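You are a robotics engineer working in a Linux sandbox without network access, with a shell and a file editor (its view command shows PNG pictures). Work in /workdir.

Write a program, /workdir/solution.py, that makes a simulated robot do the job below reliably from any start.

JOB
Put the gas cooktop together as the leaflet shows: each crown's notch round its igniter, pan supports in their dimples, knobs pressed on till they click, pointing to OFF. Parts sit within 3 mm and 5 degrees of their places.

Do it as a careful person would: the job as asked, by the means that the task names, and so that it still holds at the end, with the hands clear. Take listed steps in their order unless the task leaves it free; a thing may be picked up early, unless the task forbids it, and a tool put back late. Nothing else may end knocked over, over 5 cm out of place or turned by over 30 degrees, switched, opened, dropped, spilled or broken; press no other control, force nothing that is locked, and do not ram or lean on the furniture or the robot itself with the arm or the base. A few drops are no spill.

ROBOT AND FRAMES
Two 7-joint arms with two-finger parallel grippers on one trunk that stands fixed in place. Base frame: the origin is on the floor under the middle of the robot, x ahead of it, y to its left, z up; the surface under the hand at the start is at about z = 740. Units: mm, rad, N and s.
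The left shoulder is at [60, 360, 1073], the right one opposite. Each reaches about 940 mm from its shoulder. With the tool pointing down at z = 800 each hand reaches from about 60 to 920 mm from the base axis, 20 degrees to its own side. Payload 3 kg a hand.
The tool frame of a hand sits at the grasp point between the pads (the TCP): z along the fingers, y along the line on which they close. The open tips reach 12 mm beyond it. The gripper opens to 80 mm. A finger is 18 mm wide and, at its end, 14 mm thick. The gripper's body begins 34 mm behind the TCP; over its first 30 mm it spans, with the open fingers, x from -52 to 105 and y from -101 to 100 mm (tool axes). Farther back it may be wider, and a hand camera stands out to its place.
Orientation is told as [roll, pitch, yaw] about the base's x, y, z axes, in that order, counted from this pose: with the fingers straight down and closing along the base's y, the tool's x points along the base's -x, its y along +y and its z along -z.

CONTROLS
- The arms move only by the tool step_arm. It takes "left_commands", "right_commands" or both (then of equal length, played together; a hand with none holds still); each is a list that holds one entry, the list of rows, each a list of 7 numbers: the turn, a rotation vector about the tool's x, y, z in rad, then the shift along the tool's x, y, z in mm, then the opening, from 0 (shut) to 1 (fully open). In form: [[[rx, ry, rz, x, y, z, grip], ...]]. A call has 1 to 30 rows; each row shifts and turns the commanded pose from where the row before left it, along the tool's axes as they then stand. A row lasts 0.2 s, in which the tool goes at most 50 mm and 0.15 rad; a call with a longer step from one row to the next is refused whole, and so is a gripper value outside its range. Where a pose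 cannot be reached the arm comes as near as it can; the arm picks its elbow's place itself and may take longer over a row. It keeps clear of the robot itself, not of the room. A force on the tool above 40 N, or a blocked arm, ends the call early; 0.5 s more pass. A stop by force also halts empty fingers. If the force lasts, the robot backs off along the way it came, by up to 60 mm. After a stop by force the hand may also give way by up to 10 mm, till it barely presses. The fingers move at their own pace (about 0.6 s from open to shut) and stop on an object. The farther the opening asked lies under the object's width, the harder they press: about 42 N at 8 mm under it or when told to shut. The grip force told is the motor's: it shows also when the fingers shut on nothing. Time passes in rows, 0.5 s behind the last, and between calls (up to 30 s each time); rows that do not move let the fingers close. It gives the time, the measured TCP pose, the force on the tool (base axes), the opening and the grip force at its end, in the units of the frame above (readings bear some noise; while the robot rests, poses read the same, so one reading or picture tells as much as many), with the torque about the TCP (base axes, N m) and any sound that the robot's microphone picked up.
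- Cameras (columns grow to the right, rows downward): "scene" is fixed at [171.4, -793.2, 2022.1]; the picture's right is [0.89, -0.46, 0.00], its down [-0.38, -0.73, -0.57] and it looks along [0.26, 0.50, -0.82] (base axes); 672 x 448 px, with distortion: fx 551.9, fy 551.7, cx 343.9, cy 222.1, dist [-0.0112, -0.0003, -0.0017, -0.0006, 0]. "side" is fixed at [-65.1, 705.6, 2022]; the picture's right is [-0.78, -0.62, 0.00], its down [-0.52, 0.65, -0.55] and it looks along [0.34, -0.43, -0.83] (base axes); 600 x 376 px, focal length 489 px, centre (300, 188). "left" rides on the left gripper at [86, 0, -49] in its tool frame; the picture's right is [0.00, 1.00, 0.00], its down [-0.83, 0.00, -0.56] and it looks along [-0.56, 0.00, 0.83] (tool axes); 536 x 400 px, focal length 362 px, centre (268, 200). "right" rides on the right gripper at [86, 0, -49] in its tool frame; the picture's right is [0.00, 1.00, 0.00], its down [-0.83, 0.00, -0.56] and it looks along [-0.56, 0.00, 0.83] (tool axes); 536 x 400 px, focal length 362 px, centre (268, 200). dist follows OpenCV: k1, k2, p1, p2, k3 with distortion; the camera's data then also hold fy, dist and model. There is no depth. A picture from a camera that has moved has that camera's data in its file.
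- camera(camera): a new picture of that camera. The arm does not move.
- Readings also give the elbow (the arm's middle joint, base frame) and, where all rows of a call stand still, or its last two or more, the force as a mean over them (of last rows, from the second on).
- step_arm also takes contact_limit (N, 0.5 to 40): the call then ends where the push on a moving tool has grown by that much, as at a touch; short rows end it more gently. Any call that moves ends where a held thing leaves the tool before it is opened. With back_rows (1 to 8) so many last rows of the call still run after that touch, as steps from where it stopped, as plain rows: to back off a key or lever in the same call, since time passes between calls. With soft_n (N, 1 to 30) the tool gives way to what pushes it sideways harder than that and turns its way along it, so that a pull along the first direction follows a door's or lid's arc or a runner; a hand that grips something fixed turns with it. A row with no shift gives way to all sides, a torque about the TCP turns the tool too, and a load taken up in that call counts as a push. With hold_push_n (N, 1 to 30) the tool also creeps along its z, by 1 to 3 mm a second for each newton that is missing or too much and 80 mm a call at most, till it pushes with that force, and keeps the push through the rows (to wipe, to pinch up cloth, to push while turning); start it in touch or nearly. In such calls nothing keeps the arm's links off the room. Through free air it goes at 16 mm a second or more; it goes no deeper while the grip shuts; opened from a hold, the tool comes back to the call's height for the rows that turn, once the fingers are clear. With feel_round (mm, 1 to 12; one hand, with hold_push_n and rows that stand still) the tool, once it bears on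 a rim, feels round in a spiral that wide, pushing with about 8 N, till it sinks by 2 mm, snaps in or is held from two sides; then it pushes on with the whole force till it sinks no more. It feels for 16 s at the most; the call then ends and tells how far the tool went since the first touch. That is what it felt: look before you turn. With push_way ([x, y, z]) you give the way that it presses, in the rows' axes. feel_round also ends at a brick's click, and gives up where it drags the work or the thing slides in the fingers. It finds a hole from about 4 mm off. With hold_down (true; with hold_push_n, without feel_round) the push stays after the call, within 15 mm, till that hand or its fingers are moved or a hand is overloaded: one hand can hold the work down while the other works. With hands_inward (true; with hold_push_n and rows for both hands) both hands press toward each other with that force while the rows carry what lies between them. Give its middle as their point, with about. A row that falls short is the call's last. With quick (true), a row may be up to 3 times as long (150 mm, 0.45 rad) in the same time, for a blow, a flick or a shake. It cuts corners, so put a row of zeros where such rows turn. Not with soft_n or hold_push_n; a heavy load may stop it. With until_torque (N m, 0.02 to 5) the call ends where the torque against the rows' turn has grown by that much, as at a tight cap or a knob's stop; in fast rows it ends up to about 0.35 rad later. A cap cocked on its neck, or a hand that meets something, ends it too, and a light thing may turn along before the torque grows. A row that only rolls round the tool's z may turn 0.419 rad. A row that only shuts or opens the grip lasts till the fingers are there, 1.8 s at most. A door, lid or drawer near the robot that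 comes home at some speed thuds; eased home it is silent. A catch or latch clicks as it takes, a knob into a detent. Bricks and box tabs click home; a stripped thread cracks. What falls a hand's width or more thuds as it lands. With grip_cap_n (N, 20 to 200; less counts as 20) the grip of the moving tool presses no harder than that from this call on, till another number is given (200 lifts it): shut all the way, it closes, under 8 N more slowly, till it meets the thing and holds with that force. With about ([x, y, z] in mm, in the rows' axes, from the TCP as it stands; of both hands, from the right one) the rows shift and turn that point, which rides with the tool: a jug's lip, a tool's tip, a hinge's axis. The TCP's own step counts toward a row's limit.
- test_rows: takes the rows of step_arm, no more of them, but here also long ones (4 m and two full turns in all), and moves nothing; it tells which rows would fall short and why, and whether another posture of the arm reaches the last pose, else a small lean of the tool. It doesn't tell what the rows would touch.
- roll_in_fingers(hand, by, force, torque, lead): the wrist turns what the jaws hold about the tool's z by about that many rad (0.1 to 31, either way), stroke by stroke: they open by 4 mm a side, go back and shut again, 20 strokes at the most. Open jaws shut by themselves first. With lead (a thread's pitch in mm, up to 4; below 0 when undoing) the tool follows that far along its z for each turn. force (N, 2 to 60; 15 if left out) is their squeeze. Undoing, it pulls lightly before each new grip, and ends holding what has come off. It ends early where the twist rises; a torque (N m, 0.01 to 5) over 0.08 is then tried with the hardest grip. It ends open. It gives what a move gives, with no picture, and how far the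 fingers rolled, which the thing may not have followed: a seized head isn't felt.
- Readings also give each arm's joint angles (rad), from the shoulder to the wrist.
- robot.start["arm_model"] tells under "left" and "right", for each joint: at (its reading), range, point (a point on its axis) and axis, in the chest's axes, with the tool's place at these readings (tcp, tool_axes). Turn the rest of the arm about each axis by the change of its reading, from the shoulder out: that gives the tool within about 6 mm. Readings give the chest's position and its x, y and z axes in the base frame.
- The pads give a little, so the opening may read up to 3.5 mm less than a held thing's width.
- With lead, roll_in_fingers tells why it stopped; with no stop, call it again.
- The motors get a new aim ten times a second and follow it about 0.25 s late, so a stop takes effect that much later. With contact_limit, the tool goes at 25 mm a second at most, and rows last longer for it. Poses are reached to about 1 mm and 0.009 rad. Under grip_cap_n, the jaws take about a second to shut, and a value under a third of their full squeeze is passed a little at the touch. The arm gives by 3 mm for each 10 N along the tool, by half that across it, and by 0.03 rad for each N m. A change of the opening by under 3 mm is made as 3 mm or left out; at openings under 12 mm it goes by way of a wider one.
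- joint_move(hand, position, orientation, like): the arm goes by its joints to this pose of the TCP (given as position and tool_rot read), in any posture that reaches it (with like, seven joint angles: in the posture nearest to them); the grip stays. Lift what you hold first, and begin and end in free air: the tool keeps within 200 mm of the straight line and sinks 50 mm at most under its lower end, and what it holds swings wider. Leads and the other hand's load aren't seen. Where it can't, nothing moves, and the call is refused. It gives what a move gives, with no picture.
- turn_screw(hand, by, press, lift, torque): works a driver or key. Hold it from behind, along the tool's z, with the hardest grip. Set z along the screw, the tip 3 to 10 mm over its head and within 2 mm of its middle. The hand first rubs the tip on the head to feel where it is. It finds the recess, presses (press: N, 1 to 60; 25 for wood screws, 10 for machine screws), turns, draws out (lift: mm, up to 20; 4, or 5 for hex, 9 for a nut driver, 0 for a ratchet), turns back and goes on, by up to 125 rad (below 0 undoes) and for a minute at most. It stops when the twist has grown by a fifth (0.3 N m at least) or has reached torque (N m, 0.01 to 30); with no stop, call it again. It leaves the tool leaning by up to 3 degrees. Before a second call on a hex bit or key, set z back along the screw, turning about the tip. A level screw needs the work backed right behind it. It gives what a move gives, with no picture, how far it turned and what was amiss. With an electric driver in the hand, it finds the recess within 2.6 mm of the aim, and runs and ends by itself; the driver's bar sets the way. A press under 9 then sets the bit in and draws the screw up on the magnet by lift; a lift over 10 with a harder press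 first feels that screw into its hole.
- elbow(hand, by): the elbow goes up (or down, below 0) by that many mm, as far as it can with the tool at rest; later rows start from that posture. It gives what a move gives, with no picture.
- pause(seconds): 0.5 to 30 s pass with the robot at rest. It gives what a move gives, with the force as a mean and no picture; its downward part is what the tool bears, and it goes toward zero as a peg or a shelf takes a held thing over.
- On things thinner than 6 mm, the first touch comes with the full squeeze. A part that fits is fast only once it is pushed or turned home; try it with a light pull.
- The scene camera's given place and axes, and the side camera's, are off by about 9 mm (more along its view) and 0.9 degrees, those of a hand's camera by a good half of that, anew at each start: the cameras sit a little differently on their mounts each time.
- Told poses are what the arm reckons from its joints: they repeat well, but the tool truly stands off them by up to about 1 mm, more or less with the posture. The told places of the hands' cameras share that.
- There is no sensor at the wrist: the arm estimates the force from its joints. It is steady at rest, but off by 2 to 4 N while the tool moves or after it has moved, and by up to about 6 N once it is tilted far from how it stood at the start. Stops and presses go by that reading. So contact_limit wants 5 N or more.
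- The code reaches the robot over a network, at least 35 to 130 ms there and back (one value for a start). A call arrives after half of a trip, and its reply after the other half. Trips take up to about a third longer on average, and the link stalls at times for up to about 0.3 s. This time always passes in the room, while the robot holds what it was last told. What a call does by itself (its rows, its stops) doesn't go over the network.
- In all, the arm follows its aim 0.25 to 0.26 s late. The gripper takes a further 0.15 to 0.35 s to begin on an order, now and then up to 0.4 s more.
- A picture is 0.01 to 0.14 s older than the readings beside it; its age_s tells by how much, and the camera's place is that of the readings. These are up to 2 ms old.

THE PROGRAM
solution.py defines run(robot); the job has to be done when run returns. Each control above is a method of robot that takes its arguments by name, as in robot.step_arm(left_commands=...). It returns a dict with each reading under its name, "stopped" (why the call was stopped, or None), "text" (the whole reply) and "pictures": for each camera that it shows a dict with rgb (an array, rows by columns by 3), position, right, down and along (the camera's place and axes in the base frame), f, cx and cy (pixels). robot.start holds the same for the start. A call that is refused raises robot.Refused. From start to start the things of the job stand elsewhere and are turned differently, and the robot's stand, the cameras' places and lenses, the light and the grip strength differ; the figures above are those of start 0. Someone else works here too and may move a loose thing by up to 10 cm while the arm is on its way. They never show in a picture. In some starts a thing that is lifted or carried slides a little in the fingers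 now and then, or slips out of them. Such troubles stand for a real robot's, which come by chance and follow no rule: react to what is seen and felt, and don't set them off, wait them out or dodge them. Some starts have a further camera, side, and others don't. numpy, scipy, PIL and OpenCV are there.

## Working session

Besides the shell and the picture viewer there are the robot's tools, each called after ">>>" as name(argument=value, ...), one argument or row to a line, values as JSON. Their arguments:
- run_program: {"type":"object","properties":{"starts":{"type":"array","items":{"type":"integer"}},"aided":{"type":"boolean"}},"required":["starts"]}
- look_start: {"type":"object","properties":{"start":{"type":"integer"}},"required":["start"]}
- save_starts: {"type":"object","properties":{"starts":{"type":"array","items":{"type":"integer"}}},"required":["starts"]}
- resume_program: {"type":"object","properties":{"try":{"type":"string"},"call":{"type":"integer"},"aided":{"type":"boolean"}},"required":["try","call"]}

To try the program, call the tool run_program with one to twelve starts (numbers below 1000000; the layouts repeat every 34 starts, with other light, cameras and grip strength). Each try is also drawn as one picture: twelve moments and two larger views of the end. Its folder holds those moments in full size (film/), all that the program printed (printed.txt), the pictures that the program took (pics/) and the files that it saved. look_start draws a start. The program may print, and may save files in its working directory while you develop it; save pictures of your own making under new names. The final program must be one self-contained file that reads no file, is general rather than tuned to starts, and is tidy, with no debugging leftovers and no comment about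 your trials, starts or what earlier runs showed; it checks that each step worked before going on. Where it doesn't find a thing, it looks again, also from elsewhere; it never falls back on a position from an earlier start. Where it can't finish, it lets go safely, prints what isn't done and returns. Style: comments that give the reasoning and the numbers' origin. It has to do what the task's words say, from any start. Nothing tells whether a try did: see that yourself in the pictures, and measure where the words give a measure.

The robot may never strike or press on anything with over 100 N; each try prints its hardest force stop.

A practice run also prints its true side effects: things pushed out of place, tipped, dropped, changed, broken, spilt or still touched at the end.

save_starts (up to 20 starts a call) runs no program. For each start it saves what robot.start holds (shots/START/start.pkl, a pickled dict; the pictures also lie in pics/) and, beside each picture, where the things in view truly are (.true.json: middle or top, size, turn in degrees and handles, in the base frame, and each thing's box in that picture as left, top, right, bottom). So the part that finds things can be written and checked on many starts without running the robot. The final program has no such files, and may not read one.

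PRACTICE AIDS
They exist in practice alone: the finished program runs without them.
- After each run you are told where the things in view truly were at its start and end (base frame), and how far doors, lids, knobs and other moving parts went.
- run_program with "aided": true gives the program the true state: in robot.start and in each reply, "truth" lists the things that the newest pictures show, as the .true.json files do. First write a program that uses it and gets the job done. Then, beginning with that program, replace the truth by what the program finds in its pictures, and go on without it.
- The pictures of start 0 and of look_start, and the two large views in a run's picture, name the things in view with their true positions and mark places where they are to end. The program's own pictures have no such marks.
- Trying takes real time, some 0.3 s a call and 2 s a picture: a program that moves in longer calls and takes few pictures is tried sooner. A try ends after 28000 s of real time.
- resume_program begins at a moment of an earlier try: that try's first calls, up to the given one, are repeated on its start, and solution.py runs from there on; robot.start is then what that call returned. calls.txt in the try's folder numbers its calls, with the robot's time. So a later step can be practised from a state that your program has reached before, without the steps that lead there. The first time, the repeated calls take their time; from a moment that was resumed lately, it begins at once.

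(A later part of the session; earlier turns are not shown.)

```bash
cd /workdir && cat src/30_find.py src/40_arm.py
```

```text
# ---------------------------------------------------------------------------- finding things

def find_cooktop(view):
    """The plate, by its two black discs."""
    grid = Grid.around(view.camera.p, 560, 3.0)
    laid, shown = grid.lay_out(view, view.tones[..., 0], PLATE_Z)
    spots = {}
    for size, radius in DISC_RADIUS.items():
        contrast = (mean_under(grid.ring(radius + 4, radius + 16), laid, shown)
                    - mean_under(grid.ring(radius - 14, radius - 3), laid, shown))
        spots[size] = [grid.point(cell, PLATE_Z) for cell in grid.peaks(contrast, 0.35, 40, 6)]
    fits = []
    for small, large in product(spots["small"], spots["large"]):
        x, y, _ = large - small
        if abs(np.hypot(x, y) - BURNERS["large"][1]) < 15 and y > abs(x):
            # An uncalibrated camera sees the level several mm off, hence the freedom in z.
            fit = fit_shape([view], DISCS, Pose.level(*small, np.arctan2(-x, y)), (20, 20, 10, 0, 0, 0.1), 9)
            fits.append(fit_shape([view], COOKTOP, fit.pose, (3, 3, 5, 0.01, 0.01, 0.02), 4))
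    return max((fit for fit in fits if fit.match > 0.5), key=lambda fit: fit.match * fit.count, default=None)


def find_leaflet(views, cooktop):
    """The board behind the cooktop, by trying where its rim has paper inside and wood outside."""
    slope = unit(LEAFLET_TOP)
    rim = [(k * LEAFLET_TOP + (0, y, 0), way * slope) for y in np.linspace(-195, 195, 12) for k, way in ((0, 1), (1, -1))]
    rim += [(k * LEAFLET_TOP + (0, 210 * side, 0), (0, -side, 0))
            for k in np.linspace(0.06, 0.94, 12) for side in (1, -1)]
    places, inward = (np.array(column, float) for column in zip(*rim))
    grid = Grid((170, 400), (-250, 400), 9.0)
    feet = cooktop(np.dstack([grid.x, grid.y, np.full_like(grid.x, TABLE_Z - PLATE_Z)]))
    screens = [cooktop(box(*SLAB))]
    masks = [view.open_except(screens) for view in views]
    table = cooktop(skin(*TABLE, (TABLE_Z - PLATE_Z,) * 2, 20))
    woods = [np.nanpercentile(view.tones_at(table, mask)[:, 2], 30) for view, mask in zip(views, masks)]
    guesses = []
    for yaw in cooktop.yaw + np.radians(np.arange(-36, 37, 3)):
        turned, score = turn(yaw * UP).T, 0
        for view, mask, wood in zip(views, masks, woods):
            inside, outside = (view.tones_at(feet[:, :, None] + (places + depth * inward) @ turned, mask)[..., 2]
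                               for depth in (9, -9))
            # Paper is about 0.27 bluer than the wood.
            score = score + np.nansum(np.clip(inside - outside, -0.25, 0.25)
                                      + 2 * np.clip(inside - wood - 0.12, -0.12, 0), axis=2)
        cell = np.unravel_index(score.argmax(), score.shape)
        guesses.append((score[cell], Pose.level(*feet[cell], yaw)))
    score, pose = max(guesses, key=lambda guess: guess[0])
    fit = fit_shape(views, LEAFLET, pose, (10, 10, 0, 0, 0, 0.05), 8, screens=screens)
    return fit if score > 3 and fit.match > 0.3 else None


@dataclass(eq=False)
class Part:
    """A part as it was last seen."""
    kind: Kind
    pose: Pose
    match: float = 1.0

    @property
    def middle(self):
        return self.pose(self.kind.middle)

    @property
    def foot(self):
        """The point under its middle that is level with its lowest corner."""
        return np.r_[self.middle[:2], self.pose(self.kind.corners)[:, 2].min()]

    @property
    def upright(self):
        return self.pose.tilt < np.radians(4)


def has_colour(view, kind, pose, mask):
    """Whether the part stands out from what is round it as its kind does.

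    Against the table a cap or knob is darker by about 1, a seal redder by 0.6, and a crown is
    neither; glare lightens the black parts' tops in places.
    """
    top = lathe([(share * kind.top_radius, kind.height) for share in (0.7, 0.85)], sides=24)
    inside = view.tones_at(pose(top), mask)
    outside = view.tones_at(pose(lathe([(kind.radius + 7, kind.height / 2)])), mask)
    if np.isnan(inside).all() or np.isnan(outside).all():
        return False
    dark, red, _ = np.nanpercentile(inside, 30, axis=0) - np.nanmedian(outside, axis=0)
    if kind.family == "seal":
        return red > 0.25
    return red < 0.15 and (dark > -0.55 if kind.family == "crown" else dark < -0.3)


def circle_spots(view, kind, grid, z, mask, least):
    """Where the circle of a part's top shows at height z.

    A perfect circle scores 1.57, a straight edge or a corner under 0.8.
    """
    laid, shown = grid.lay_out(view, view.tones, z, mask)
    along_x, along_y = np.gradient(laid, axis=(0, 1))
    # Twice the edges' angle, as a complex number; the wood's grain stays under 0.025 a cell.
    doubled = ((along_x + 1j * along_y) ** 2).sum(axis=2)
    doubled /= (along_x ** 2 + along_y ** 2).sum(axis=2) + 0.025 ** 2
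    x, y = grid.offsets(kind.top_radius + grid.cell)
    ring = grid.ring(kind.top_radius - grid.cell, kind.top_radius + grid.cell) * np.exp(2j * np.arctan2(y, x))
    score = mean_under(ring.real, doubled.real, shown) + mean_under(ring.imag, doubled.imag, shown)
    return [grid.point(cell, z) for cell in grid.peaks(score, least, kind.radius, 8)]


def colour_spots(view, kind, grid, z, mask):
    """Where a patch of a part's size and colour shows: red, dark, or bluer than the wood."""
    tone = view.tones @ {"seal": (0, 1, 0), "crown": (0, 0, 2)}.get(kind.family, (-0.7, 0, 0))
    laid, shown = grid.lay_out(view, np.float32(tone), z, mask)
    contrast = (mean_under(grid.ring(0, 0.8 * kind.radius), laid, shown)
                - mean_under(grid.ring(kind.radius + 3, kind.radius + 12), laid, shown))
    return [grid.point(cell, z) for cell in grid.peaks(contrast, 0.2, kind.radius, 8)]


def square_spots(view, grid, level, mask, least):
    """The poses in which the thin dark square of a pan support's frame shows."""
    laid, shown = grid.lay_out(view, view.tones[..., 0], level + 18, mask)
    thin = np.minimum(cv2.morphologyEx(laid, cv2.MORPH_BLACKHAT, np.uint8(grid.ring(0, 12))), 0.6)
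    x, y = grid.offsets(SUPPORT.radius)
    yaws = np.radians(np.arange(0, 90, 3))
    scores = []
    for yaw in yaws:
        out = np.maximum(np.abs(x * np.cos(yaw) + y * np.sin(yaw)), np.abs(y * np.cos(yaw) - x * np.sin(yaw)))
        scores.append(mean_under(np.abs(out - FOOT_SPAN) < 3, thin, shown))
    scores = np.nan_to_num(scores)
    return [Pose.level(*grid.point(cell, level), yaws[scores[:, cell[0], cell[1]].argmax()])
            for cell in grid.peaks(scores.max(axis=0), least, 80, 4)]


def grid_for(view, kind, middle, reach, finest=0.8):
    return Grid.around(middle, reach + kind.radius, 2.5 if kind is SUPPORT else max(view.scale_at(middle), finest))


def rated(kind, fit, views, masks):
    """A sighting, which counts for less if only some of the part shows."""
    share = max(view.shows(view.project(fit.pose(kind.corners)), mask).mean() for view, mask in zip(views, masks))
    return Part(kind, fit.pose, fit.match * share ** 0.5)


def find_upright(view, kind, middle, reach, screens):
    """Parts of a kind that stand on the level of this point, within reach of it."""
    mask, grid, level = view.open_except(screens), grid_for(view, kind, middle, reach), middle[2]
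    if kind is SUPPORT:
        poses = square_spots(view, grid, level, mask, 0.25)
    else:
        poses = [Pose.level(*spot[:2], level) for spot in circle_spots(view, kind, grid, level + kind.height, mask, 0.85)]
        poses = [pose for pose in poses if has_colour(view, kind, pose, mask)]
    found = []
    for pose in poses:
        # From afar the level may seem a mm or two off, which mustn't stay in the pose.
        fit = fit_shape([view], kind.shape, pose, (5, 5, 1, 0, 0, 0.05 * (kind is SUPPORT)), 4.5, screens=screens)
        sight = fit.pose(kind.middle) - view.camera.p
        fit.pose = fit.pose.shifted(sight * (level - fit.pose.p[2]) / sight[2])
        found.append(rated(kind, fit, [view], [mask]))
    return [part for part in found if part.match > 0.5]


def attitudes(kind):
    """How a part may have come to rest: level either way up, propped on something, or on its side."""
    tilts = ((0, 1), (10, 6), (20, 8)) if kind is SUPPORT else ((0, 1), (180, 1), (25, 6), (155, 6), (60, 8), (120, 8), (90, 12))
    return [turn(np.radians(tilt) * heading(2 * np.pi * k / count)) for tilt, count in tilts for k in range(count)]


def find_fallen(views, kind, middle, reach, screens, free):
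    """Parts of a kind that lie any way up on about the level of this point, where free(point) holds.

    Only on the table and on the plate is a level part's height known.
    """
    masks = [view.open_except(screens) for view in views]
    level, spots, found = middle[2], [], []
    for view, mask in zip(views, masks):
        # In cells this coarse a circle still shows if it lies 13 mm higher or lower.
        grid, z = grid_for(view, kind, middle, reach, max(0.04 * kind.radius, 0.8)), level + 0.85 * kind.height
        if kind is SUPPORT:
            seen = [pose.shifted(kind.middle) for pose in square_spots(view, grid, level, mask, 0.15)]
        else:
            seen = [Pose.level(*spot) for spot in colour_spots(view, kind, grid, z, mask)
                    + circle_spots(view, kind, grid, z, mask, 0.85)]
        for spot in seen:
            if free(spot.p) and all(np.linalg.norm(spot.p - other.p) > 7 for other, _ in spots):
                spots.append((spot, view.camera.p))
    for spot, camera in spots:
        guesses = []
        for axes in attitudes(kind):
            height = kind.resting(axes, level * UP)(kind.middle)[2]
            centre = spot.p + (camera - spot.p) * (height - spot.p[2]) / (camera[2] - spot.p[2])
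            pose = kind.resting(axes @ spot.R, np.r_[centre[:2], level])
            loose = abs(axes[2, 2]) < 0.999 or level not in (TABLE_Z, PLATE_Z)
            spread = (6, 6, 4 * loose, 0.15 * loose, 0.15 * loose, 0.15 * loose or 0.05 * (kind is SUPPORT))
            fit = fit_shape(views, kind.shape, pose, spread, 7, Pose(centre, np.eye(3)), screens)
            # A free pose fits better by chance, so it has to be clearly better to be believed;
            # all the more so a crown's or cap's on its edge.
            fit.match -= 0.1 * loose + 0.1 * (kind.family in ("crown", "cap") and abs(axes[2, 2]) < 0.8)
            guesses.append(rated(kind, fit, views, masks))
        found.append(max(guesses, key=lambda part: part.match))
    # Glare can make a black top as light as the wood, so a very good match needs no colour.
    return [part for part in found if part.match > 0.8 or part.match > 0.4 and (
        kind is SUPPORT or any(has_colour(view, kind, part.pose, mask) for view, mask in zip(views, masks)))]


def find_mark(view, kind, pose, screens=()):
    """The pose turned so that the notch or pointer lies where it shows, and how clearly it does.

    Clarity is the best turn's contrast over that of the best one elsewhere.
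    """
    mask = view.open_except(screens)
    step = max(0.7, view.scale_at(pose.p))
    yaws = np.radians(np.arange(0, 360, 2))
    contrasts = []
    for start, end in zip(kind.mark, kind.mark[1:]):
        side = np.linspace(start, end, 9)[1:-1]
        across = np.cross(end - start, UP) * step / np.linalg.norm(end - start)
        one, other = (view.tones_at(pose(points @ turn(yaws[:, None] * UP).transpose(0, 2, 1)), mask)
                      for points in (side + across, side - across))
        contrasts.append(np.nan_to_num(np.linalg.norm(one - other, axis=2)).mean(axis=1))
    # All three sides have to show.
    score = np.prod(np.add(contrasts, 0.02), axis=0) ** (1 / 3)
    yaw = yaws[score.argmax()]
    return pose * Pose.level(0, 0, 0, yaw), score.max() / score[np.abs(wrap(yaws - yaw)) > 0.7].max()


# ---------------------------------------------------------------------------- the arms

FULL_OPENING = 80.0
TOOL_DOWN = np.diag([-1.0, 1.0, -1.0])


class Setback(Exception):
    """A step didn't work; it may be tried again after a fresh look."""


class NoWay(Setback):
    """An arm can't get to where it is wanted; nothing has moved."""


def stance(point, yaw, lean=0.0, roll=0.0):
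    """A pose of the tool as x, y, z, yaw, lean and roll.

    The camera looks toward the yaw, which is not wrapped since the wrist has end stops.
    A positive lean points the fingers the same way and brings the camera underneath.
    Without roll the jaws close on the level.
    """
    return np.array([*point, yaw, lean, roll], float)


def tool_pose(at):
    return Pose(at[:3], Rotation.from_euler("xyz", (at[5], -at[4], at[3])).as_matrix() @ TOOL_DOWN)


def stance_of(tool, near_yaw):
    roll, pitch, yaw = Rotation.from_matrix(tool.R @ TOOL_DOWN).as_euler("xyz")
    return stance(tool.p, near_yaw + wrap(yaw - near_yaw), -pitch, roll)


def apart(one, other):
    """How far two stances are apart, with turns counted as arcs of 100 mm radius."""
    return np.linalg.norm((one - other) * (1, 1, 1, 100, 100, 100))


def raised(at, by):
    return at + stance(by * UP, 0)


def backed_off(at, by):
    return at - stance(by * tool_pose(at).R[:, 2], 0)


def between(path, pace, turning=0.14):
    """Stances along a path, at most pace (mm) and turning (rad) apart, without the first one."""
    for start, end in zip(path, path[1:]):
        leg = end - start
        # In a leaning hand, yaw and roll turn about nearly the same axis and may add up.
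        angle = np.hypot(abs(leg[3]) + abs(leg[5]), leg[4])
        count = np.ceil(max(np.linalg.norm(leg[:3]) / pace, angle / turning, 1))
        yield from np.linspace(start, end, int(count) + 1)[1:]


class Arm:
    def __init__(self, robot, side):
        self.robot, self.side = robot, side
        self.outward = 1 if side == "left" else -1
        self.shoulder = np.add(robot.start["chest position"], robot.start["arm_model"][side]["point"][1])
        self.mount = np.zeros(6)
        self.heard = ""
        self.refused = []               # stances that it has turned out not to reach
        self.read(robot.start)
        self.grip = self.opening        # the opening asked for
        self.load = None                # the part in the fingers
        self.hold = None                # its pose in the tool frame

    def read(self, reply):
        self.tool = Pose(np.array(reply[self.side + "_position"], float),
                         Rotation.from_euler("xyz", reply[self.side + "_tool_rot"]).as_matrix() @ TOOL_DOWN)
        # With the tool downward, the joints that turn about the vertical add up to its yaw;
        # the left arm's are mirrored.
        joints = reply[self.side + "_joint angles"]
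        downward = self.tool.R[2, 2] < -0.5
        self.at = stance_of(self.tool, self.outward * (joints[6] - joints[0] - joints[2]) if downward else 0.0)
        self.opening = reply[self.side + "_gripper_width"]
        self.elbow = np.array(reply[self.side + "_elbow"], float)
        self.heard += str(reply.get("heard", ""))

    def commands(self, stances):
        rows, last = [], self.tool
        for at in stances:
            step = last.inverse() * tool_pose(at)
            rows.append([*Rotation.from_matrix(step.R).as_rotvec(), *step.p,
                         np.clip(self.grip / FULL_OPENING, 0, 1)])
            last = tool_pose(at)
        return {self.side + "_commands": [np.array(rows).tolist()]}

    def play(self, stances, **options):
        """One call through these stances; tells why it was stopped, if it was."""
        reply = self.robot.step_arm(**self.commands(stances), **options)
        self.read(reply)
        if "out of reach" in reply["text"] and not reply["stopped"] and apart(self.at, stances[-1]) > 4:
            self.refused.append(stances[-1])
            return "out of reach"
        return reply["stopped"]

    def stay(self, rows, **options):
        """One call whose rows stand still."""
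        still = [0.0] * 6 + [min(self.grip / FULL_OPENING, 1.0)]
        reply = self.robot.step_arm(**{self.side + "_commands": [[still] * rows]}, **options)
        self.read(reply)
        return reply["stopped"]

    def move(self, *path, pace=45.0, **options):
        """Go through these stances in straight lines; still rows keep the corners sharp."""
        stances = []
        for leg in zip((self.at, *path), path):
            if len(path) == 1 or apart(*leg) > 0.01:
                stances += [*between(leg, pace), leg[1]]
        for chunk in np.array_split(stances + [path[-1]], len(stances) // 30 + 1):
            # Rows are steps, so each call has to begin where the one before was to end.
            if np.linalg.norm(self.at[:3] - chunk[0][:3]) > pace + 4:
                return "it fell short"
            stopped = self.play(chunk, **options)
            if stopped:
                return stopped
        return "it fell short" if np.linalg.norm(self.at[:3] - path[-1][:3]) > 6 else None

    def go(self, *path, **options):
        stopped = self.move(*path, **options)
        if stopped:
            raise Setback(f"the {self.side} arm was stopped: {stopped}")

    def can_follow(self, path):
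        """Whether the robot itself finds the path within reach and clear of its own body."""
        stances = list(between([self.at, *path], 400.0, 1.2))
        return "fall short" not in self.robot.test_rows(**self.commands(stances))["text"]

    def raise_elbow(self):
        """From move to move the elbow drifts aside, toward the wall and the joints' ends."""
        aside = np.cross(heading(self.bearing(self.wrist(self.at).p)), self.elbow - self.shoulder)[2]
        if abs(aside) > 90 and self.tool.R[2, 2] < -0.5:
            self.read(self.robot.elbow(hand=self.side, by=abs(aside) / 2))

    def set_jaws(self, opening):
        self.grip = opening
        self.stay(2)

    def look(self):
        picture = self.robot.camera(camera=self.side)["pictures"][self.side]
        return View(picture, self.tool.p, self.opening, self.mount)

    def wrist(self, at):
        """The wrist's frame, with z back along the forearm and y along the hinge, inward.

        It lies 210 mm behind the TCP and 88 mm aside.  The elbow is taken to stand upright,
        327 mm from the shoulder and 393 mm from the wrist; the forearm aims 0.21 rad over it.
        """
        along = tool_pose(at).R[:, 2]
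        behind = at[:3] - 210 * along
        forearm = self.shoulder - behind
        for _ in range(2):
            hinge = unit(np.cross(along, forearm))
            wrist = behind + 88 * np.cross(hinge, along)
            back = self.shoulder - wrist
            reach = np.linalg.norm(back)
            rise = np.arccos(np.clip((reach ** 2 + 393 ** 2 - 327 ** 2) / (2 * 393 * reach), -1, 1)) + 0.21
            forearm = turn(rise * unit(np.cross(back, UP))) @ back / reach
        hinge = -self.outward * unit(np.cross(along, forearm))
        return Pose(wrist, np.column_stack([np.cross(hinge, forearm), hinge, forearm]))

    def bearing(self, point):
        return np.arctan2(point[1] - self.shoulder[1], point[0] - self.shoulder[0])

    def strain(self, at):
        """0 for an easy stance, 1 at the edge of what the arm should be asked for.

        The wrist can be 173 to 719 mm from the shoulder, and the last joint turns 164 degrees
        either way from a middle that lies 45 degrees inward.
        """
        reach = np.linalg.norm(self.wrist(at).p - self.shoulder)
        twist = abs(np.degrees(at[3] - self.middle_yaw(at)))
        return max((reach - 640) / 75, (260 - reach) / 75, (twist - 110) / 45, 0)

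    def has_refused(self, at):
        return any(apart(raised(at, other[2] - at[2]), other) < 40 for other in self.refused)

    def middle_yaw(self, point):
        return self.bearing(point) - np.radians(45) * self.outward

    def unwound(self, at):
        """The same pose, with the yaw counted from the middle of the wrist's range."""
        middle = self.middle_yaw(at)
        return stance(at[:3], middle + wrap(at[3] - middle), *at[4:])

    def drawn_in(self, at):
        """The stance moved toward the shoulder, if that is needed to reach it with ease."""
        inward = stance(-10 * heading(self.bearing(at)), 0)
        return min((at + k * inward for k in range(30)), key=lambda near: max(self.strain(near), 0.6))

    def outlook(self, aim, height, back, yaw):
        """The stance whose camera looks at the aim from this high, and from about this far back."""
        def from_back(back):
            aimed = stance((0, 0, 0), yaw, np.arctan2(back, height) - CAMERA_TILT)
            return aimed + stance(aim + height * UP - back * heading(yaw) - tool_pose(aimed)(CAMERA_IN_TOOL.p), 0)

        stances = [from_back(back + more) for more in sorted(range(-100, 300, 10), key=abs)]
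        return min(stances, key=lambda at: max(self.strain(at), 0.7))
```

```bash
cd /workdir && cat src/50_room.py src/55_scene.py
```

```text
# ---------------------------------------------------------------------------- keeping clear

MARGINS = (2.5, 5.0, 10.0, 17.5)


def skin(xs, ys, zs, spacing):
    """Points all over the faces of a box."""
    points = box(*[np.linspace(*span, int(abs(span[1] - span[0]) / spacing) + 2) for span in (xs, ys, zs)])
    return points[(np.isclose(points, points.min(axis=0)) | np.isclose(points, points.max(axis=0))).any(axis=1)]


# The hand in the tool frame: its body, which widens toward the flange, the plug on one side of
# it, the camera and its bracket on the other, and the last link with the handle that lies along the body.
HAND = np.vstack([skin((-22, 22), (-103, 103), (-34, -55), 7), skin((-32, 32), (-103, 103), (-55, -110), 14),
                  skin((-53, -22), (-17, 17), (-44, -82), 7), skin((72, 112), (-16, 16), (-46, -85), 7),
                  skin((22, 72), (-16, 16), (-58, -85), 9), skin((-38, 38), (-92, 92), (-108, -155), 19),
                  lathe([(48, z) for z in range(-105, -300, -20)], sides=16)])
# The forearm in the wrist's frame: the motor on the hinge, the strut on its inward side, and the
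# barrel.  Each is 8 mm oversize, since the elbow doesn't always stand upright.
FOREARM = np.vstack([lathe([(62, y) for y in np.linspace(-66, 138, 15)], sides=24)[:, (0, 2, 1)],
                     skin((-50, 50), (60, 130), (20, 170), 16),
                     lathe([(68, z) for z in range(170, 310, 20)], sides=24)])


@lru_cache
def hand_points(opening):
    inner = opening / 2
    finger = np.vstack([skin((-9, 9), (inner, inner + 15), (12.5, -5), 5),
                        skin((-11, 11), (inner + 8, inner + 21), (-5, -14), 6),
                        skin((-12, 12), (inner + 10, inner + 27), (-14, -34), 6)])
    return np.vstack([finger, finger * (1, -1, 1), HAND])


@lru_cache
def part_points(kind):
    if kind is SUPPORT:
        return np.vstack([skin(*zip(piece.points.min(axis=0), piece.points.max(axis=0)), 7)
                          for piece in kind.shape])
    return lathe(product(np.linspace(2, kind.radius, 6), (0, kind.height)), sides=24)


def arm_points(arm, at, opening, load=None):
    """Points of the hand, of what it holds (in the tool frame), and of the wrist and forearm."""
    hand = hand_points(round(opening)) if load is None else np.vstack([hand_points(round(opening)), load])
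    return np.vstack([tool_pose(at)(hand), arm.wrist(at)(FOREARM)])


class Relief:
    """The heights of what stands on the table, grown by each of the margins.

    A hand that is clear of these heights is also clear all the way straight up.
    """
    CELL = 2.5
    CORNER = np.array([-100.0, -1100.0])

    def __init__(self, bodies):
        heights = np.zeros((640, 960), np.float32)
        for body in sorted(bodies, key=lambda points: points[:, 2].max()):
            hull = cv2.convexHull(np.round((body[:, :2] - self.CORNER) / self.CELL)[:, ::-1].astype(np.int32))
            cv2.fillConvexPoly(heights, hull, float(body[:, 2].max()))
        self.grown = {}
        for margin in MARGINS:
            size = 2 * round(margin / self.CELL) + 1
            disc = cv2.getStructuringElement(cv2.MORPH_ELLIPSE, (size, size))
            self.grown[margin] = cv2.dilate(heights, disc) + 0.7 * margin

    def shortfall(self, points, margin):
        """How far the points have to be raised to keep the margin; below zero if they do."""
        cells = np.round((points[:, :2] - self.CORNER) / self.CELL).astype(int)
        heights = self.grown[margin]
        return (heights[tuple(np.clip(cells, 0, np.subtract(heights.shape, 1)).T)] - points[:, 2]).max()

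    def clearance(self, points):
        return max((margin for margin in MARGINS if self.shortfall(points, margin) <= 0), default=0.0)


def headroom(at):
    """How far a hand may sink; as it leans, the camera or the plug comes down toward the table."""
    return tool_pose(at)(HAND)[:, 2].min() - TABLE_Z - 6


def stance_cost(arm, at, opening, relief):
    """How awkward a stance is, counting the way straight down to it; infinite if it won't do."""
    strain = arm.strain(at)
    if strain > 1 or arm.strain(raised(at, 80)) > 1 or headroom(at) < 0 or arm.has_refused(at):
        return np.inf
    clearance = relief.clearance(arm_points(arm, at, opening))
    if not clearance:
        return np.inf
    across = max(0, -arm.outward * at[1]) / 300
    return (20 / clearance + 3 * strain ** 4 + 5 * abs(at[4]) + 30 * abs(at[5]) + across
            + 0.1 * abs(at[3] - arm.bearing(at)))


def routes(arm, goal, relief, lowest):
    """Ways to the goal, the best first: straight up, across on one level, straight down.

    The way across may draw back toward the robot at either end, to pass round the leaflet,
    and the hand turns between those two points.
    """
    load = None if arm.load is None else arm.hold(part_points(arm.load.kind))
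    opening = max(arm.grip, arm.opening)
    higher = []
    shifts = [(0, 0), (-70, 0), (-150, 0), (-250, 0), (0, 90 * arm.outward), (100, 0)]
    for first, last in sorted(product(shifts, repeat=2), key=lambda pair: np.abs(pair).sum()):
        flat = [arm.at, arm.at + stance((*first, 0), 0), goal + stance((*last, 0), 0), goal]
        flat = [np.r_[at[:2], lowest, at[3:]] for at in flat]
        rise = 0.0
        for at in (flat[0], *between(flat, 15.0, 0.12)):
            # Near its ends the way may be as tight as the ends are.
            away = min(apart(at, flat[0]), apart(at, flat[-1]))
            rise = max(rise, relief.shortfall(arm_points(arm, at, opening, load), MARGINS[int(min(away / 15, 3))]))
        heights = np.repeat(np.maximum(lowest + rise, (arm.at[2], goal[2])), 2)
        path = [np.r_[at[:2], height, at[3:]] for at, height in zip(flat, heights)] + [goal]
        if max(arm.strain(at) for at in between(path, 40.0, 0.3)) <= max(1.03, arm.strain(arm.at)):
            if lowest + rise <= max(lowest + 25, min(arm.at[2], goal[2])):
                yield path
            else:
                higher.append((4 * rise + np.abs((first, last)).sum(), path))
    yield from (path for _, path in sorted(higher, key=lambda entry: entry[0]))


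# ---------------------------------------------------------------------------- what is where

@dataclass(eq=False)
class Seat:
    """A place on the cooktop, and the part that has been seen to sit in it."""
    name: str
    kind: Kind
    place: tuple
    below: "Seat" = None        # has to be filled first
    part: Part = None

    def pose(self, cooktop):
        yaw = np.pi if self.kind.family == "crown" else 0.0
        return cooktop * Pose.level(*self.place, self.kind.seat_height, yaw)


def seats_in_order():
    """The steps of the leaflet."""
    crowns = [Seat(f"{size} crown", CROWNS[size], at) for size, at in BURNERS.items()]
    caps = [Seat(f"{size} cap", CAPS[size], seat.place, seat) for size, seat in zip(BURNERS, crowns)]
    supports = [Seat(f"pan support over the {size} burner", SUPPORT, seat.place, seat)
                for size, seat in zip(BURNERS, caps)]
    seals = [Seat(f"{which} seal", SEAL, at) for which, at in zip(("far", "near"), SPINDLES)]
    knobs = [Seat(f"{which} knob", KNOB, seat.place, seat) for which, seat in zip(("far", "near"), seals)]
    return crowns + caps + supports + seals + knobs


def bodies_of(parts):
    return [part.pose(piece.points) for part in parts for piece in part.kind.shape if not piece.face]


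def clash(one, other):
    """Whether two sightings can't both be true.

    A small part may lie inside a support's frame, and a fallen one may lean on another.
    """
    distance = np.linalg.norm(one.middle[:2] - other.middle[:2])
    if one.kind is not other.kind and (SUPPORT in (one.kind, other.kind) or not (one.upright and other.upright)):
        return False
    return distance < (60 if one.kind is SUPPORT else 0.8 * (one.kind.radius + other.kind.radius))


@dataclass
class Scene:
    cooktop: Pose
    leaflet: Pose = None
    seats: list = field(default_factory=seats_in_order)
    loose: list = field(default_factory=list)

    def known(self, kind):
        return [part for part in self.loose if part.kind is kind]

    def empty_seats(self, kind):
        return [seat for seat in self.seats if seat.kind is kind and not seat.part]

    def lacks(self, kind):
        return len(self.known(kind)) < len(self.empty_seats(kind))

    @property
    def seated(self):
        return [seat.part for seat in self.seats if seat.part]

    def without(self, part):
        return replace(self, loose=[other for other in self.loose if other is not part],
                       seats=[replace(seat, part=None) if seat.part is part else seat for seat in self.seats])

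    def fittings(self):
        """What stands up from the plate: cups, igniters, dimples and spindles."""
        bodies = [lathe([(3, 0), (3, SPINDLE_HEIGHT)], at) for at in SPINDLES]
        for size, (x, y) in BURNERS.items():
            radius = CROWNS[size].radius
            bodies += [lathe([(radius / 2 + 5, z) for z in (0, CUP_HEIGHT)], (x, y)),
                       lathe([(3, 0), (3, 23)], (x - radius + 4, y))]
            bodies += [points + (x, y, 0) for points in quarters(lathe([(10.5, 0), (9, 4)], (FOOT_SPAN, FOOT_SPAN)))]
        return [self.cooktop(points) for points in bodies]

    def leaflet_bodies(self):
        if self.leaflet is None:
            # Till it is found, all of the table behind the cooktop counts as taken by it.
            return [self.cooktop(box((180, TABLE[0][1]), (-250, 400), (-50, LEAFLET_TOP[2] - 50)))]
        steps = [box((k * LEAFLET_TOP[0] - 3, LEAFLET_TOP[0] + 3), (-212, 212), (0, (k + 0.025) * LEAFLET_TOP[2] + 3))
                 for k in np.arange(0, 1, 0.025)]
        return [self.leaflet(body) for body in (*steps, box(*LEAFLET_BASE), box(*LEAFLET_PROP))]

    def bodies(self, leaflet=True):
        room = [box((-900, 900), (-1200, 1200), (TABLE_Z - PLATE_Z,)), box(*SLAB[:2], (0,)), box(*CARTON),
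                box((WALLS[0], 900), (-1200, 1200), (900,)), box((-900, 900), (WALLS[1], 1200), (900,))]
        return ([self.cooktop(body) for body in room] + self.fittings() + bodies_of(self.loose + self.seated)
                + (self.leaflet_bodies() if leaflet else []))

    def relief_round(self, kind, point):
        """All but a part at this point and what it stands on, which the fingers have to come near."""
        floor = self.floor(point)
        return Relief([body for body in self.bodies() if body[:, 2].max() > floor + 1 and (
            np.ptp(body[:, :2], axis=0).max() > 80
            or np.linalg.norm((body.mean(axis=0) - point)[:2]) > min(kind.radius, 40))])

    def within(self, spans, points, inset):
        local, (low, high) = self.cooktop.inverse()(points)[..., :2], np.transpose(spans)
        return bool(((low + inset < local) & (local < high - inset)).all())

    def on_table(self, points, inset=0.0):
        return self.within(TABLE, points, inset)

    def on_slab(self, point, beyond=0.0):
        return self.within(SLAB[:2], point, -beyond)

    def floor(self, point):
        return PLATE_Z if self.on_slab(point) else TABLE_Z

    def lifted_clear(self, arm, at):
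        """The stance, raised if need be so that the empty hand is well clear of everything."""
        return raised(at, max(Relief(self.bodies()).shortfall(arm_points(arm, at, FULL_OPENING), MARGINS[-1]), 0))

    def screens(self):
        """What hides the table from the cameras."""
        return [self.cooktop(box(*SLAB))] + ([self.leaflet(LEAFLET[0].points)] if self.leaflet else [])

    def sightings(self, view, kind, point, reach):
        """Parts of a kind that the view shows upright on the table, round this point."""
        found = find_upright(view, kind, np.r_[point[:2], TABLE_Z], reach, self.screens())
        return self.with_marks(view, [part for part in found if self.on_table(part.middle) and not self.on_slab(part.middle)])

    def strays(self, views, kind, point, reach, lift=0.0):
        """Parts of a kind that lie any way up round this point, that high over the table or the plate."""
        def free(spot):
            return self.on_table(spot) and not any(
                np.linalg.norm((spot - part.middle)[:2]) < min(0.6 * part.kind.radius, 20)
                for part in self.loose + self.seated
                if part.kind is kind or not lift and (part.kind is SUPPORT) == (kind is SUPPORT))

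        # A support may reach from the table far over the slab, which then doesn't hide it.
        wide = kind is SUPPORT
        found = find_fallen(views, kind, np.r_[point[:2], TABLE_Z + lift], reach, self.screens()[wide:],
                            lambda spot: free(spot) and (wide or not self.on_slab(spot)))
        found += find_fallen(views, kind, np.r_[point[:2], PLATE_Z + lift], reach, self.screens()[1:],
                             lambda spot: free(spot) and self.on_slab(spot))
        return self.with_marks(views[-1], [part for part in found if free(part.middle)])

    @staticmethod
    def with_marks(view, parts):
        for part in parts:
            if part.kind.mark is not None and part.upright:
                part.pose, _ = find_mark(view, part.kind, part.pose)
        return parts

    def take_in(self, found):
        """Add the best sightings to the loose parts, up to the number that the seats call for."""
        for part in sorted(found, key=lambda part: -part.match):
            if self.lacks(part.kind) and not any(clash(part, other) for other in self.loose):
                self.loose.append(part)


# ---------------------------------------------------------------------------- choosing grips

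# Leans end where the camera or the plug would touch the table.
LEANS = np.radians([0, 8, -8, 16, -16, 23, -24, -32, -40, -45])
BAR_GRIP = 39.0     # from a support's middle: as near to it as the pads fit on a bar
DETOUR = 12.0       # the cost of setting a part down and taking it anew


@dataclass
class Grip:
    cost: float
    arm: Arm
    at: np.ndarray
    direct: bool                # the part can go to its seat in this grip


def gaping(kind):
    """The opening with which the fingers go round a part."""
    return min(kind.grip_width + 16, FULL_OPENING)


def grip_stances(arm, part, lean, roll, step):
    kind, axis = part.kind, part.pose.R[:, 2]
    if kind is SUPPORT and not part.upright:
        # A propped support is taken like a level one, by a hand that is tilted along with it.
        level = Pose.level(*part.pose.p, part.pose.yaw)
        for at in grip_stances(arm, Part(kind, level), lean, roll, step):
            yield arm.unwound(stance_of(part.pose * level.inverse() * tool_pose(at), 0.0))
        return
    if kind is SUPPORT:
        spots = [(part.pose(kind.middle + BAR_GRIP * heading(turned)), part.pose.yaw + turned + about)
                 for turned in np.arange(4) * np.pi / 2 for about in (0, np.pi)]
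    else:
        # The jaws have to close across the part's axis.
        first = part.pose.yaw if part.upright else np.arctan2(axis[1], axis[0])
        spots = [(part.middle, yaw) for yaw in first + np.radians(np.arange(0, 360, step))
                 if abs(axis @ heading(yaw + np.pi / 2)) < 0.18]
    # A slanting hand keeps the middle of its pads over the spot, and its lowest corner at the
    # height that it has upright.  That corner may come down further beside a tall part.
    depth = kind.rim_height + 12.5 - kind.grip_height if axis[2] > 0.8 else 9.0
    tips = box((-9, 9), (-gaping(kind) / 2 - 15, gaping(kind) / 2 + 15), (12.5,))
    slanted, floor = tool_pose(stance((0, 0, 0), 0, lean, roll)), part.foot[2]
    for spot, yaw in spots:
        tip_height = np.clip(spot[2] - depth, floor + 1.5, floor + 2.5 if roll else np.inf)
        point = np.r_[(spot - turn(yaw * UP) @ slanted((0, 0, 3.5)))[:2], tip_height - slanted(tips)[:, 2].min()]
        yield arm.unwound(stance(point, yaw, lean, roll))


def squared(kind, hold):
    """A hold after the pads have drawn the part into their middle and squared it to themselves."""
    axis = hold.R[:, 2]
    axes = turn(np.cross(axis, axis * (1, 0, 1))) @ hold.R
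    return Pose(hold(kind.middle) * (1, 0, 1) - axes @ kind.middle, axes)


def righting_lean(hold):
    """The lean of the hand at which a part that is held like this stands upright."""
    return np.arctan2(-hold.R[0, 2], -hold.R[2, 2])


def upside_down(hold):
    return abs(righting_lean(hold)) > np.radians(145)


def slant(hold):
    """The lean of the hand at which the part is level, with the nearer of its faces down."""
    return wrap(righting_lean(hold) - np.pi * upside_down(hold))


def flop(hold):
    """By how much the part is still tilted when the hand leans as far as it can to level it."""
    return slant(hold) - np.clip(slant(hold), LEANS.min(), LEANS.max())


def lying(kind, spot, yaw, flipped):
    return kind.resting(turn(yaw * UP) @ turn((np.pi * flipped, 0, 0)), spot)


def stance_holding(arm, hold, pose):
    """The stance that brings a part, held like this, to this pose."""
    return arm.unwound(stance_of(pose * hold.inverse(), 0.0))


def like_poses(kind, pose):
    """The poses in which a part of this kind sits just as well."""
    count = {"crown": 1, "knob": 1, "support": 4}.get(kind.family, 18)
    return [pose * Pose.level(0, 0, 0, k * 2 * np.pi / count) for k in range(count)]


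def best_setting(arm, kind, hold, poses, relief):
    """The cost, the pose and the stance of the easiest way to set a held part down."""
    stances = [stance_holding(arm, hold, pose) for pose in poses]
    stances = [raised(at, max(0.5 - headroom(at), 0)) for at in stances]
    costs = [stance_cost(arm, at, gaping(kind), relief) for at in stances]
    best = int(np.argmin(costs))
    return costs[best], poses[best], stances[best]


def in_sight(at, part, relief):
    """Whether nothing stands between the hand's camera and a round part."""
    sight = np.linspace(tool_pose(at)(CAMERA_IN_TOOL.p), part.middle, 40)
    return part.kind is SUPPORT or relief.clearance(sight) > 0


def grips(arms, part, seat, scene, slanting=True):
    """The ways to take a part, the best first.  A slanting grip serves only to fetch or right it."""
    kind = part.kind
    poses = like_poses(kind, seat.pose(scene.cooktop))
    relief, seat_relief = (scene.relief_round(kind, point) for point in (part.middle, poses[0].p))
    # With roll, the higher pad has to reach down to the part's side still.
    rolls = np.radians({"knob": (8, 16), "crown": (5, 9), "seal": (5,)}.get(kind.family, ()))
    rounds = [([(0.0, 0.0)], 10), (product(LEANS, [0.0]), 5), (product(LEANS, [*rolls, *-rolls]), 5)]
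    found, setting_cost = [], {}
    for slants, step in rounds[:3 if slanting else 1]:
        for (lean, roll), arm in product(slants, arms):
            for at in grip_stances(arm, part, lean, roll, step):
                hold = tool_pose(at).inverse() * part.pose
                # Let go at a tilt of under 50 degrees, a knob or seal drops onto its base.
                askew = abs(slant(hold) if upside_down(hold) else flop(hold))
                cost = 25 * askew + stance_cost(arm, at, gaping(kind), relief) if askew < 0.87 else np.inf
                if np.isinf(cost) or not in_sight(raised(at, 130), part, relief):
                    continue
                cost += 0 if in_sight(at, part, relief) else 3
                # An arm that is already there shouldn't change its mind for a trifle.
                cost += min(apart(raised(at, arm.at[2] - at[2]), arm.at) / 25, 2)
                setting = np.inf
                if (part.upright or kind is SUPPORT) and not lean and not roll:
                    if arm not in setting_cost or len(poses) < 5:
                        setting_cost[arm] = best_setting(arm, kind, hold, poses, seat_relief)[0]
                    setting = setting_cost[arm]
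                if kind.mark is not None and part.upright:
                    # On the far side the notch or pointer is out of the picture.
                    cost += 2 * (hold.R[0, 0] < 0)
                    if kind.family == "crown" and abs(hold.R[1, 0]) > 0.85:
                        # A pad near the notch grips less surely, and would meet the igniter.
                        cost, setting = cost + 4, np.inf
                found.append(Grip(cost + min(setting, DETOUR), arm, at, setting < DETOUR))
        if any(grip.cost < DETOUR + 11 for grip in found):
            break
    return sorted(found, key=lambda grip: grip.cost)


def staging_stance(arm, arms, seat, scene, shun=None):
    """Where to set the held part down on the table; best so that the next grip can seat it.

    shun: a point round which a hand will need room.
    """
    kind, hold, flipped = arm.load.kind, arm.hold, upside_down(arm.hold)
    hold = hold.moved((0, 0, 0, 0, -flop(hold), 0), Pose(hold(kind.middle), np.eye(3)))
    relief = Relief([body for body in scene.bodies() if body[:, 2].max() > TABLE_Z + 1])
    # A round part needs room for the fingers beside it.
    half = FOOT_SPAN + 3 if kind is SUPPORT else kind.radius + 15
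    footprint = skin((-half, half), (-half, half), (0, 0), 8)
    grid = Grid(*TABLE, 25.0)
    spots = scene.cooktop(np.dstack([grid.x, grid.y, np.full_like(grid.x, TABLE_Z - PLATE_Z)])).reshape(-1, 3)
    spots = [spot for spot in spots if shun is None or np.linalg.norm(spot - shun) > kind.radius + 140]
    target = seat.pose(scene.cooktop).p
    spots.sort(key=lambda spot: np.linalg.norm(spot - target) + 0.5 * np.linalg.norm(spot - arm.at[:3]))
    found = []
    for spot in spots:
        poses = [lying(kind, spot, yaw, flipped) for yaw in np.radians(np.arange(0, 360, 30))]
        poses = [pose for pose in poses if scene.on_table(pose(footprint), 15) and relief.clearance(pose(footprint)) >= 10]
        cost, pose, at = best_setting(arm, kind, hold, poses, relief) if poses else (np.inf, None, None)
        if np.isfinite(cost):
            onward = grips(arms, Part(kind, pose), seat, scene, slanting=False)
            found.append((cost + (onward[0].cost if onward and (flipped or onward[0].direct) else 100), at))
            if len(found) == 60 or sum(cost < 100 for cost, _ in found) == 10:
                break
    return min(found, key=lambda entry: entry[0], default=(None, None))[1]


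def leaflet_grip(arms, scene, shift):
    """The arm and the stance that can pinch an end of the leaflet's board and slide it that far."""
    if not scene.leaflet:
        return None
    base = scene.leaflet(skin(*LEAFLET_BASE[:2], (2, 2), 10))
    in_the_way = Relief(bodies_of(scene.loose) + [scene.cooktop(box(*CARTON))])
    way = np.vstack([base + share * shift for share in np.linspace(0.3, 1, 15)])
    if not scene.on_table(way) or not in_the_way.clearance(way):
        return None
    relief = Relief(scene.bodies(leaflet=False))
    # Two thirds up the board, the push goes through the middle of the base.
    for arm, share in product(arms, (0.65, 0.57, 0.5)):
        # With the hand on its side the elbow swings out, by up to 400 mm.
        if arm.side == "left" and scene.cooktop.p[1] + WALLS[1] < arm.shoulder[1] + 400:
            continue
        at = stance(scene.leaflet(share * LEAFLET_TOP + (0, 196 * arm.outward, 0)), scene.leaflet.yaw,
                    np.arctan2(LEAFLET_TOP[2], LEAFLET_TOP[0]), -arm.outward * np.pi / 2)
        ways = [way for end in (at, at + stance(shift, 0)) for way in (end, backed_off(end, 60))]
        if all(arm.strain(way) < 0.9 and relief.clearance(arm_points(arm, way, FULL_OPENING)) >= 10 for way in ways):
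            return arm, at
    return None
```

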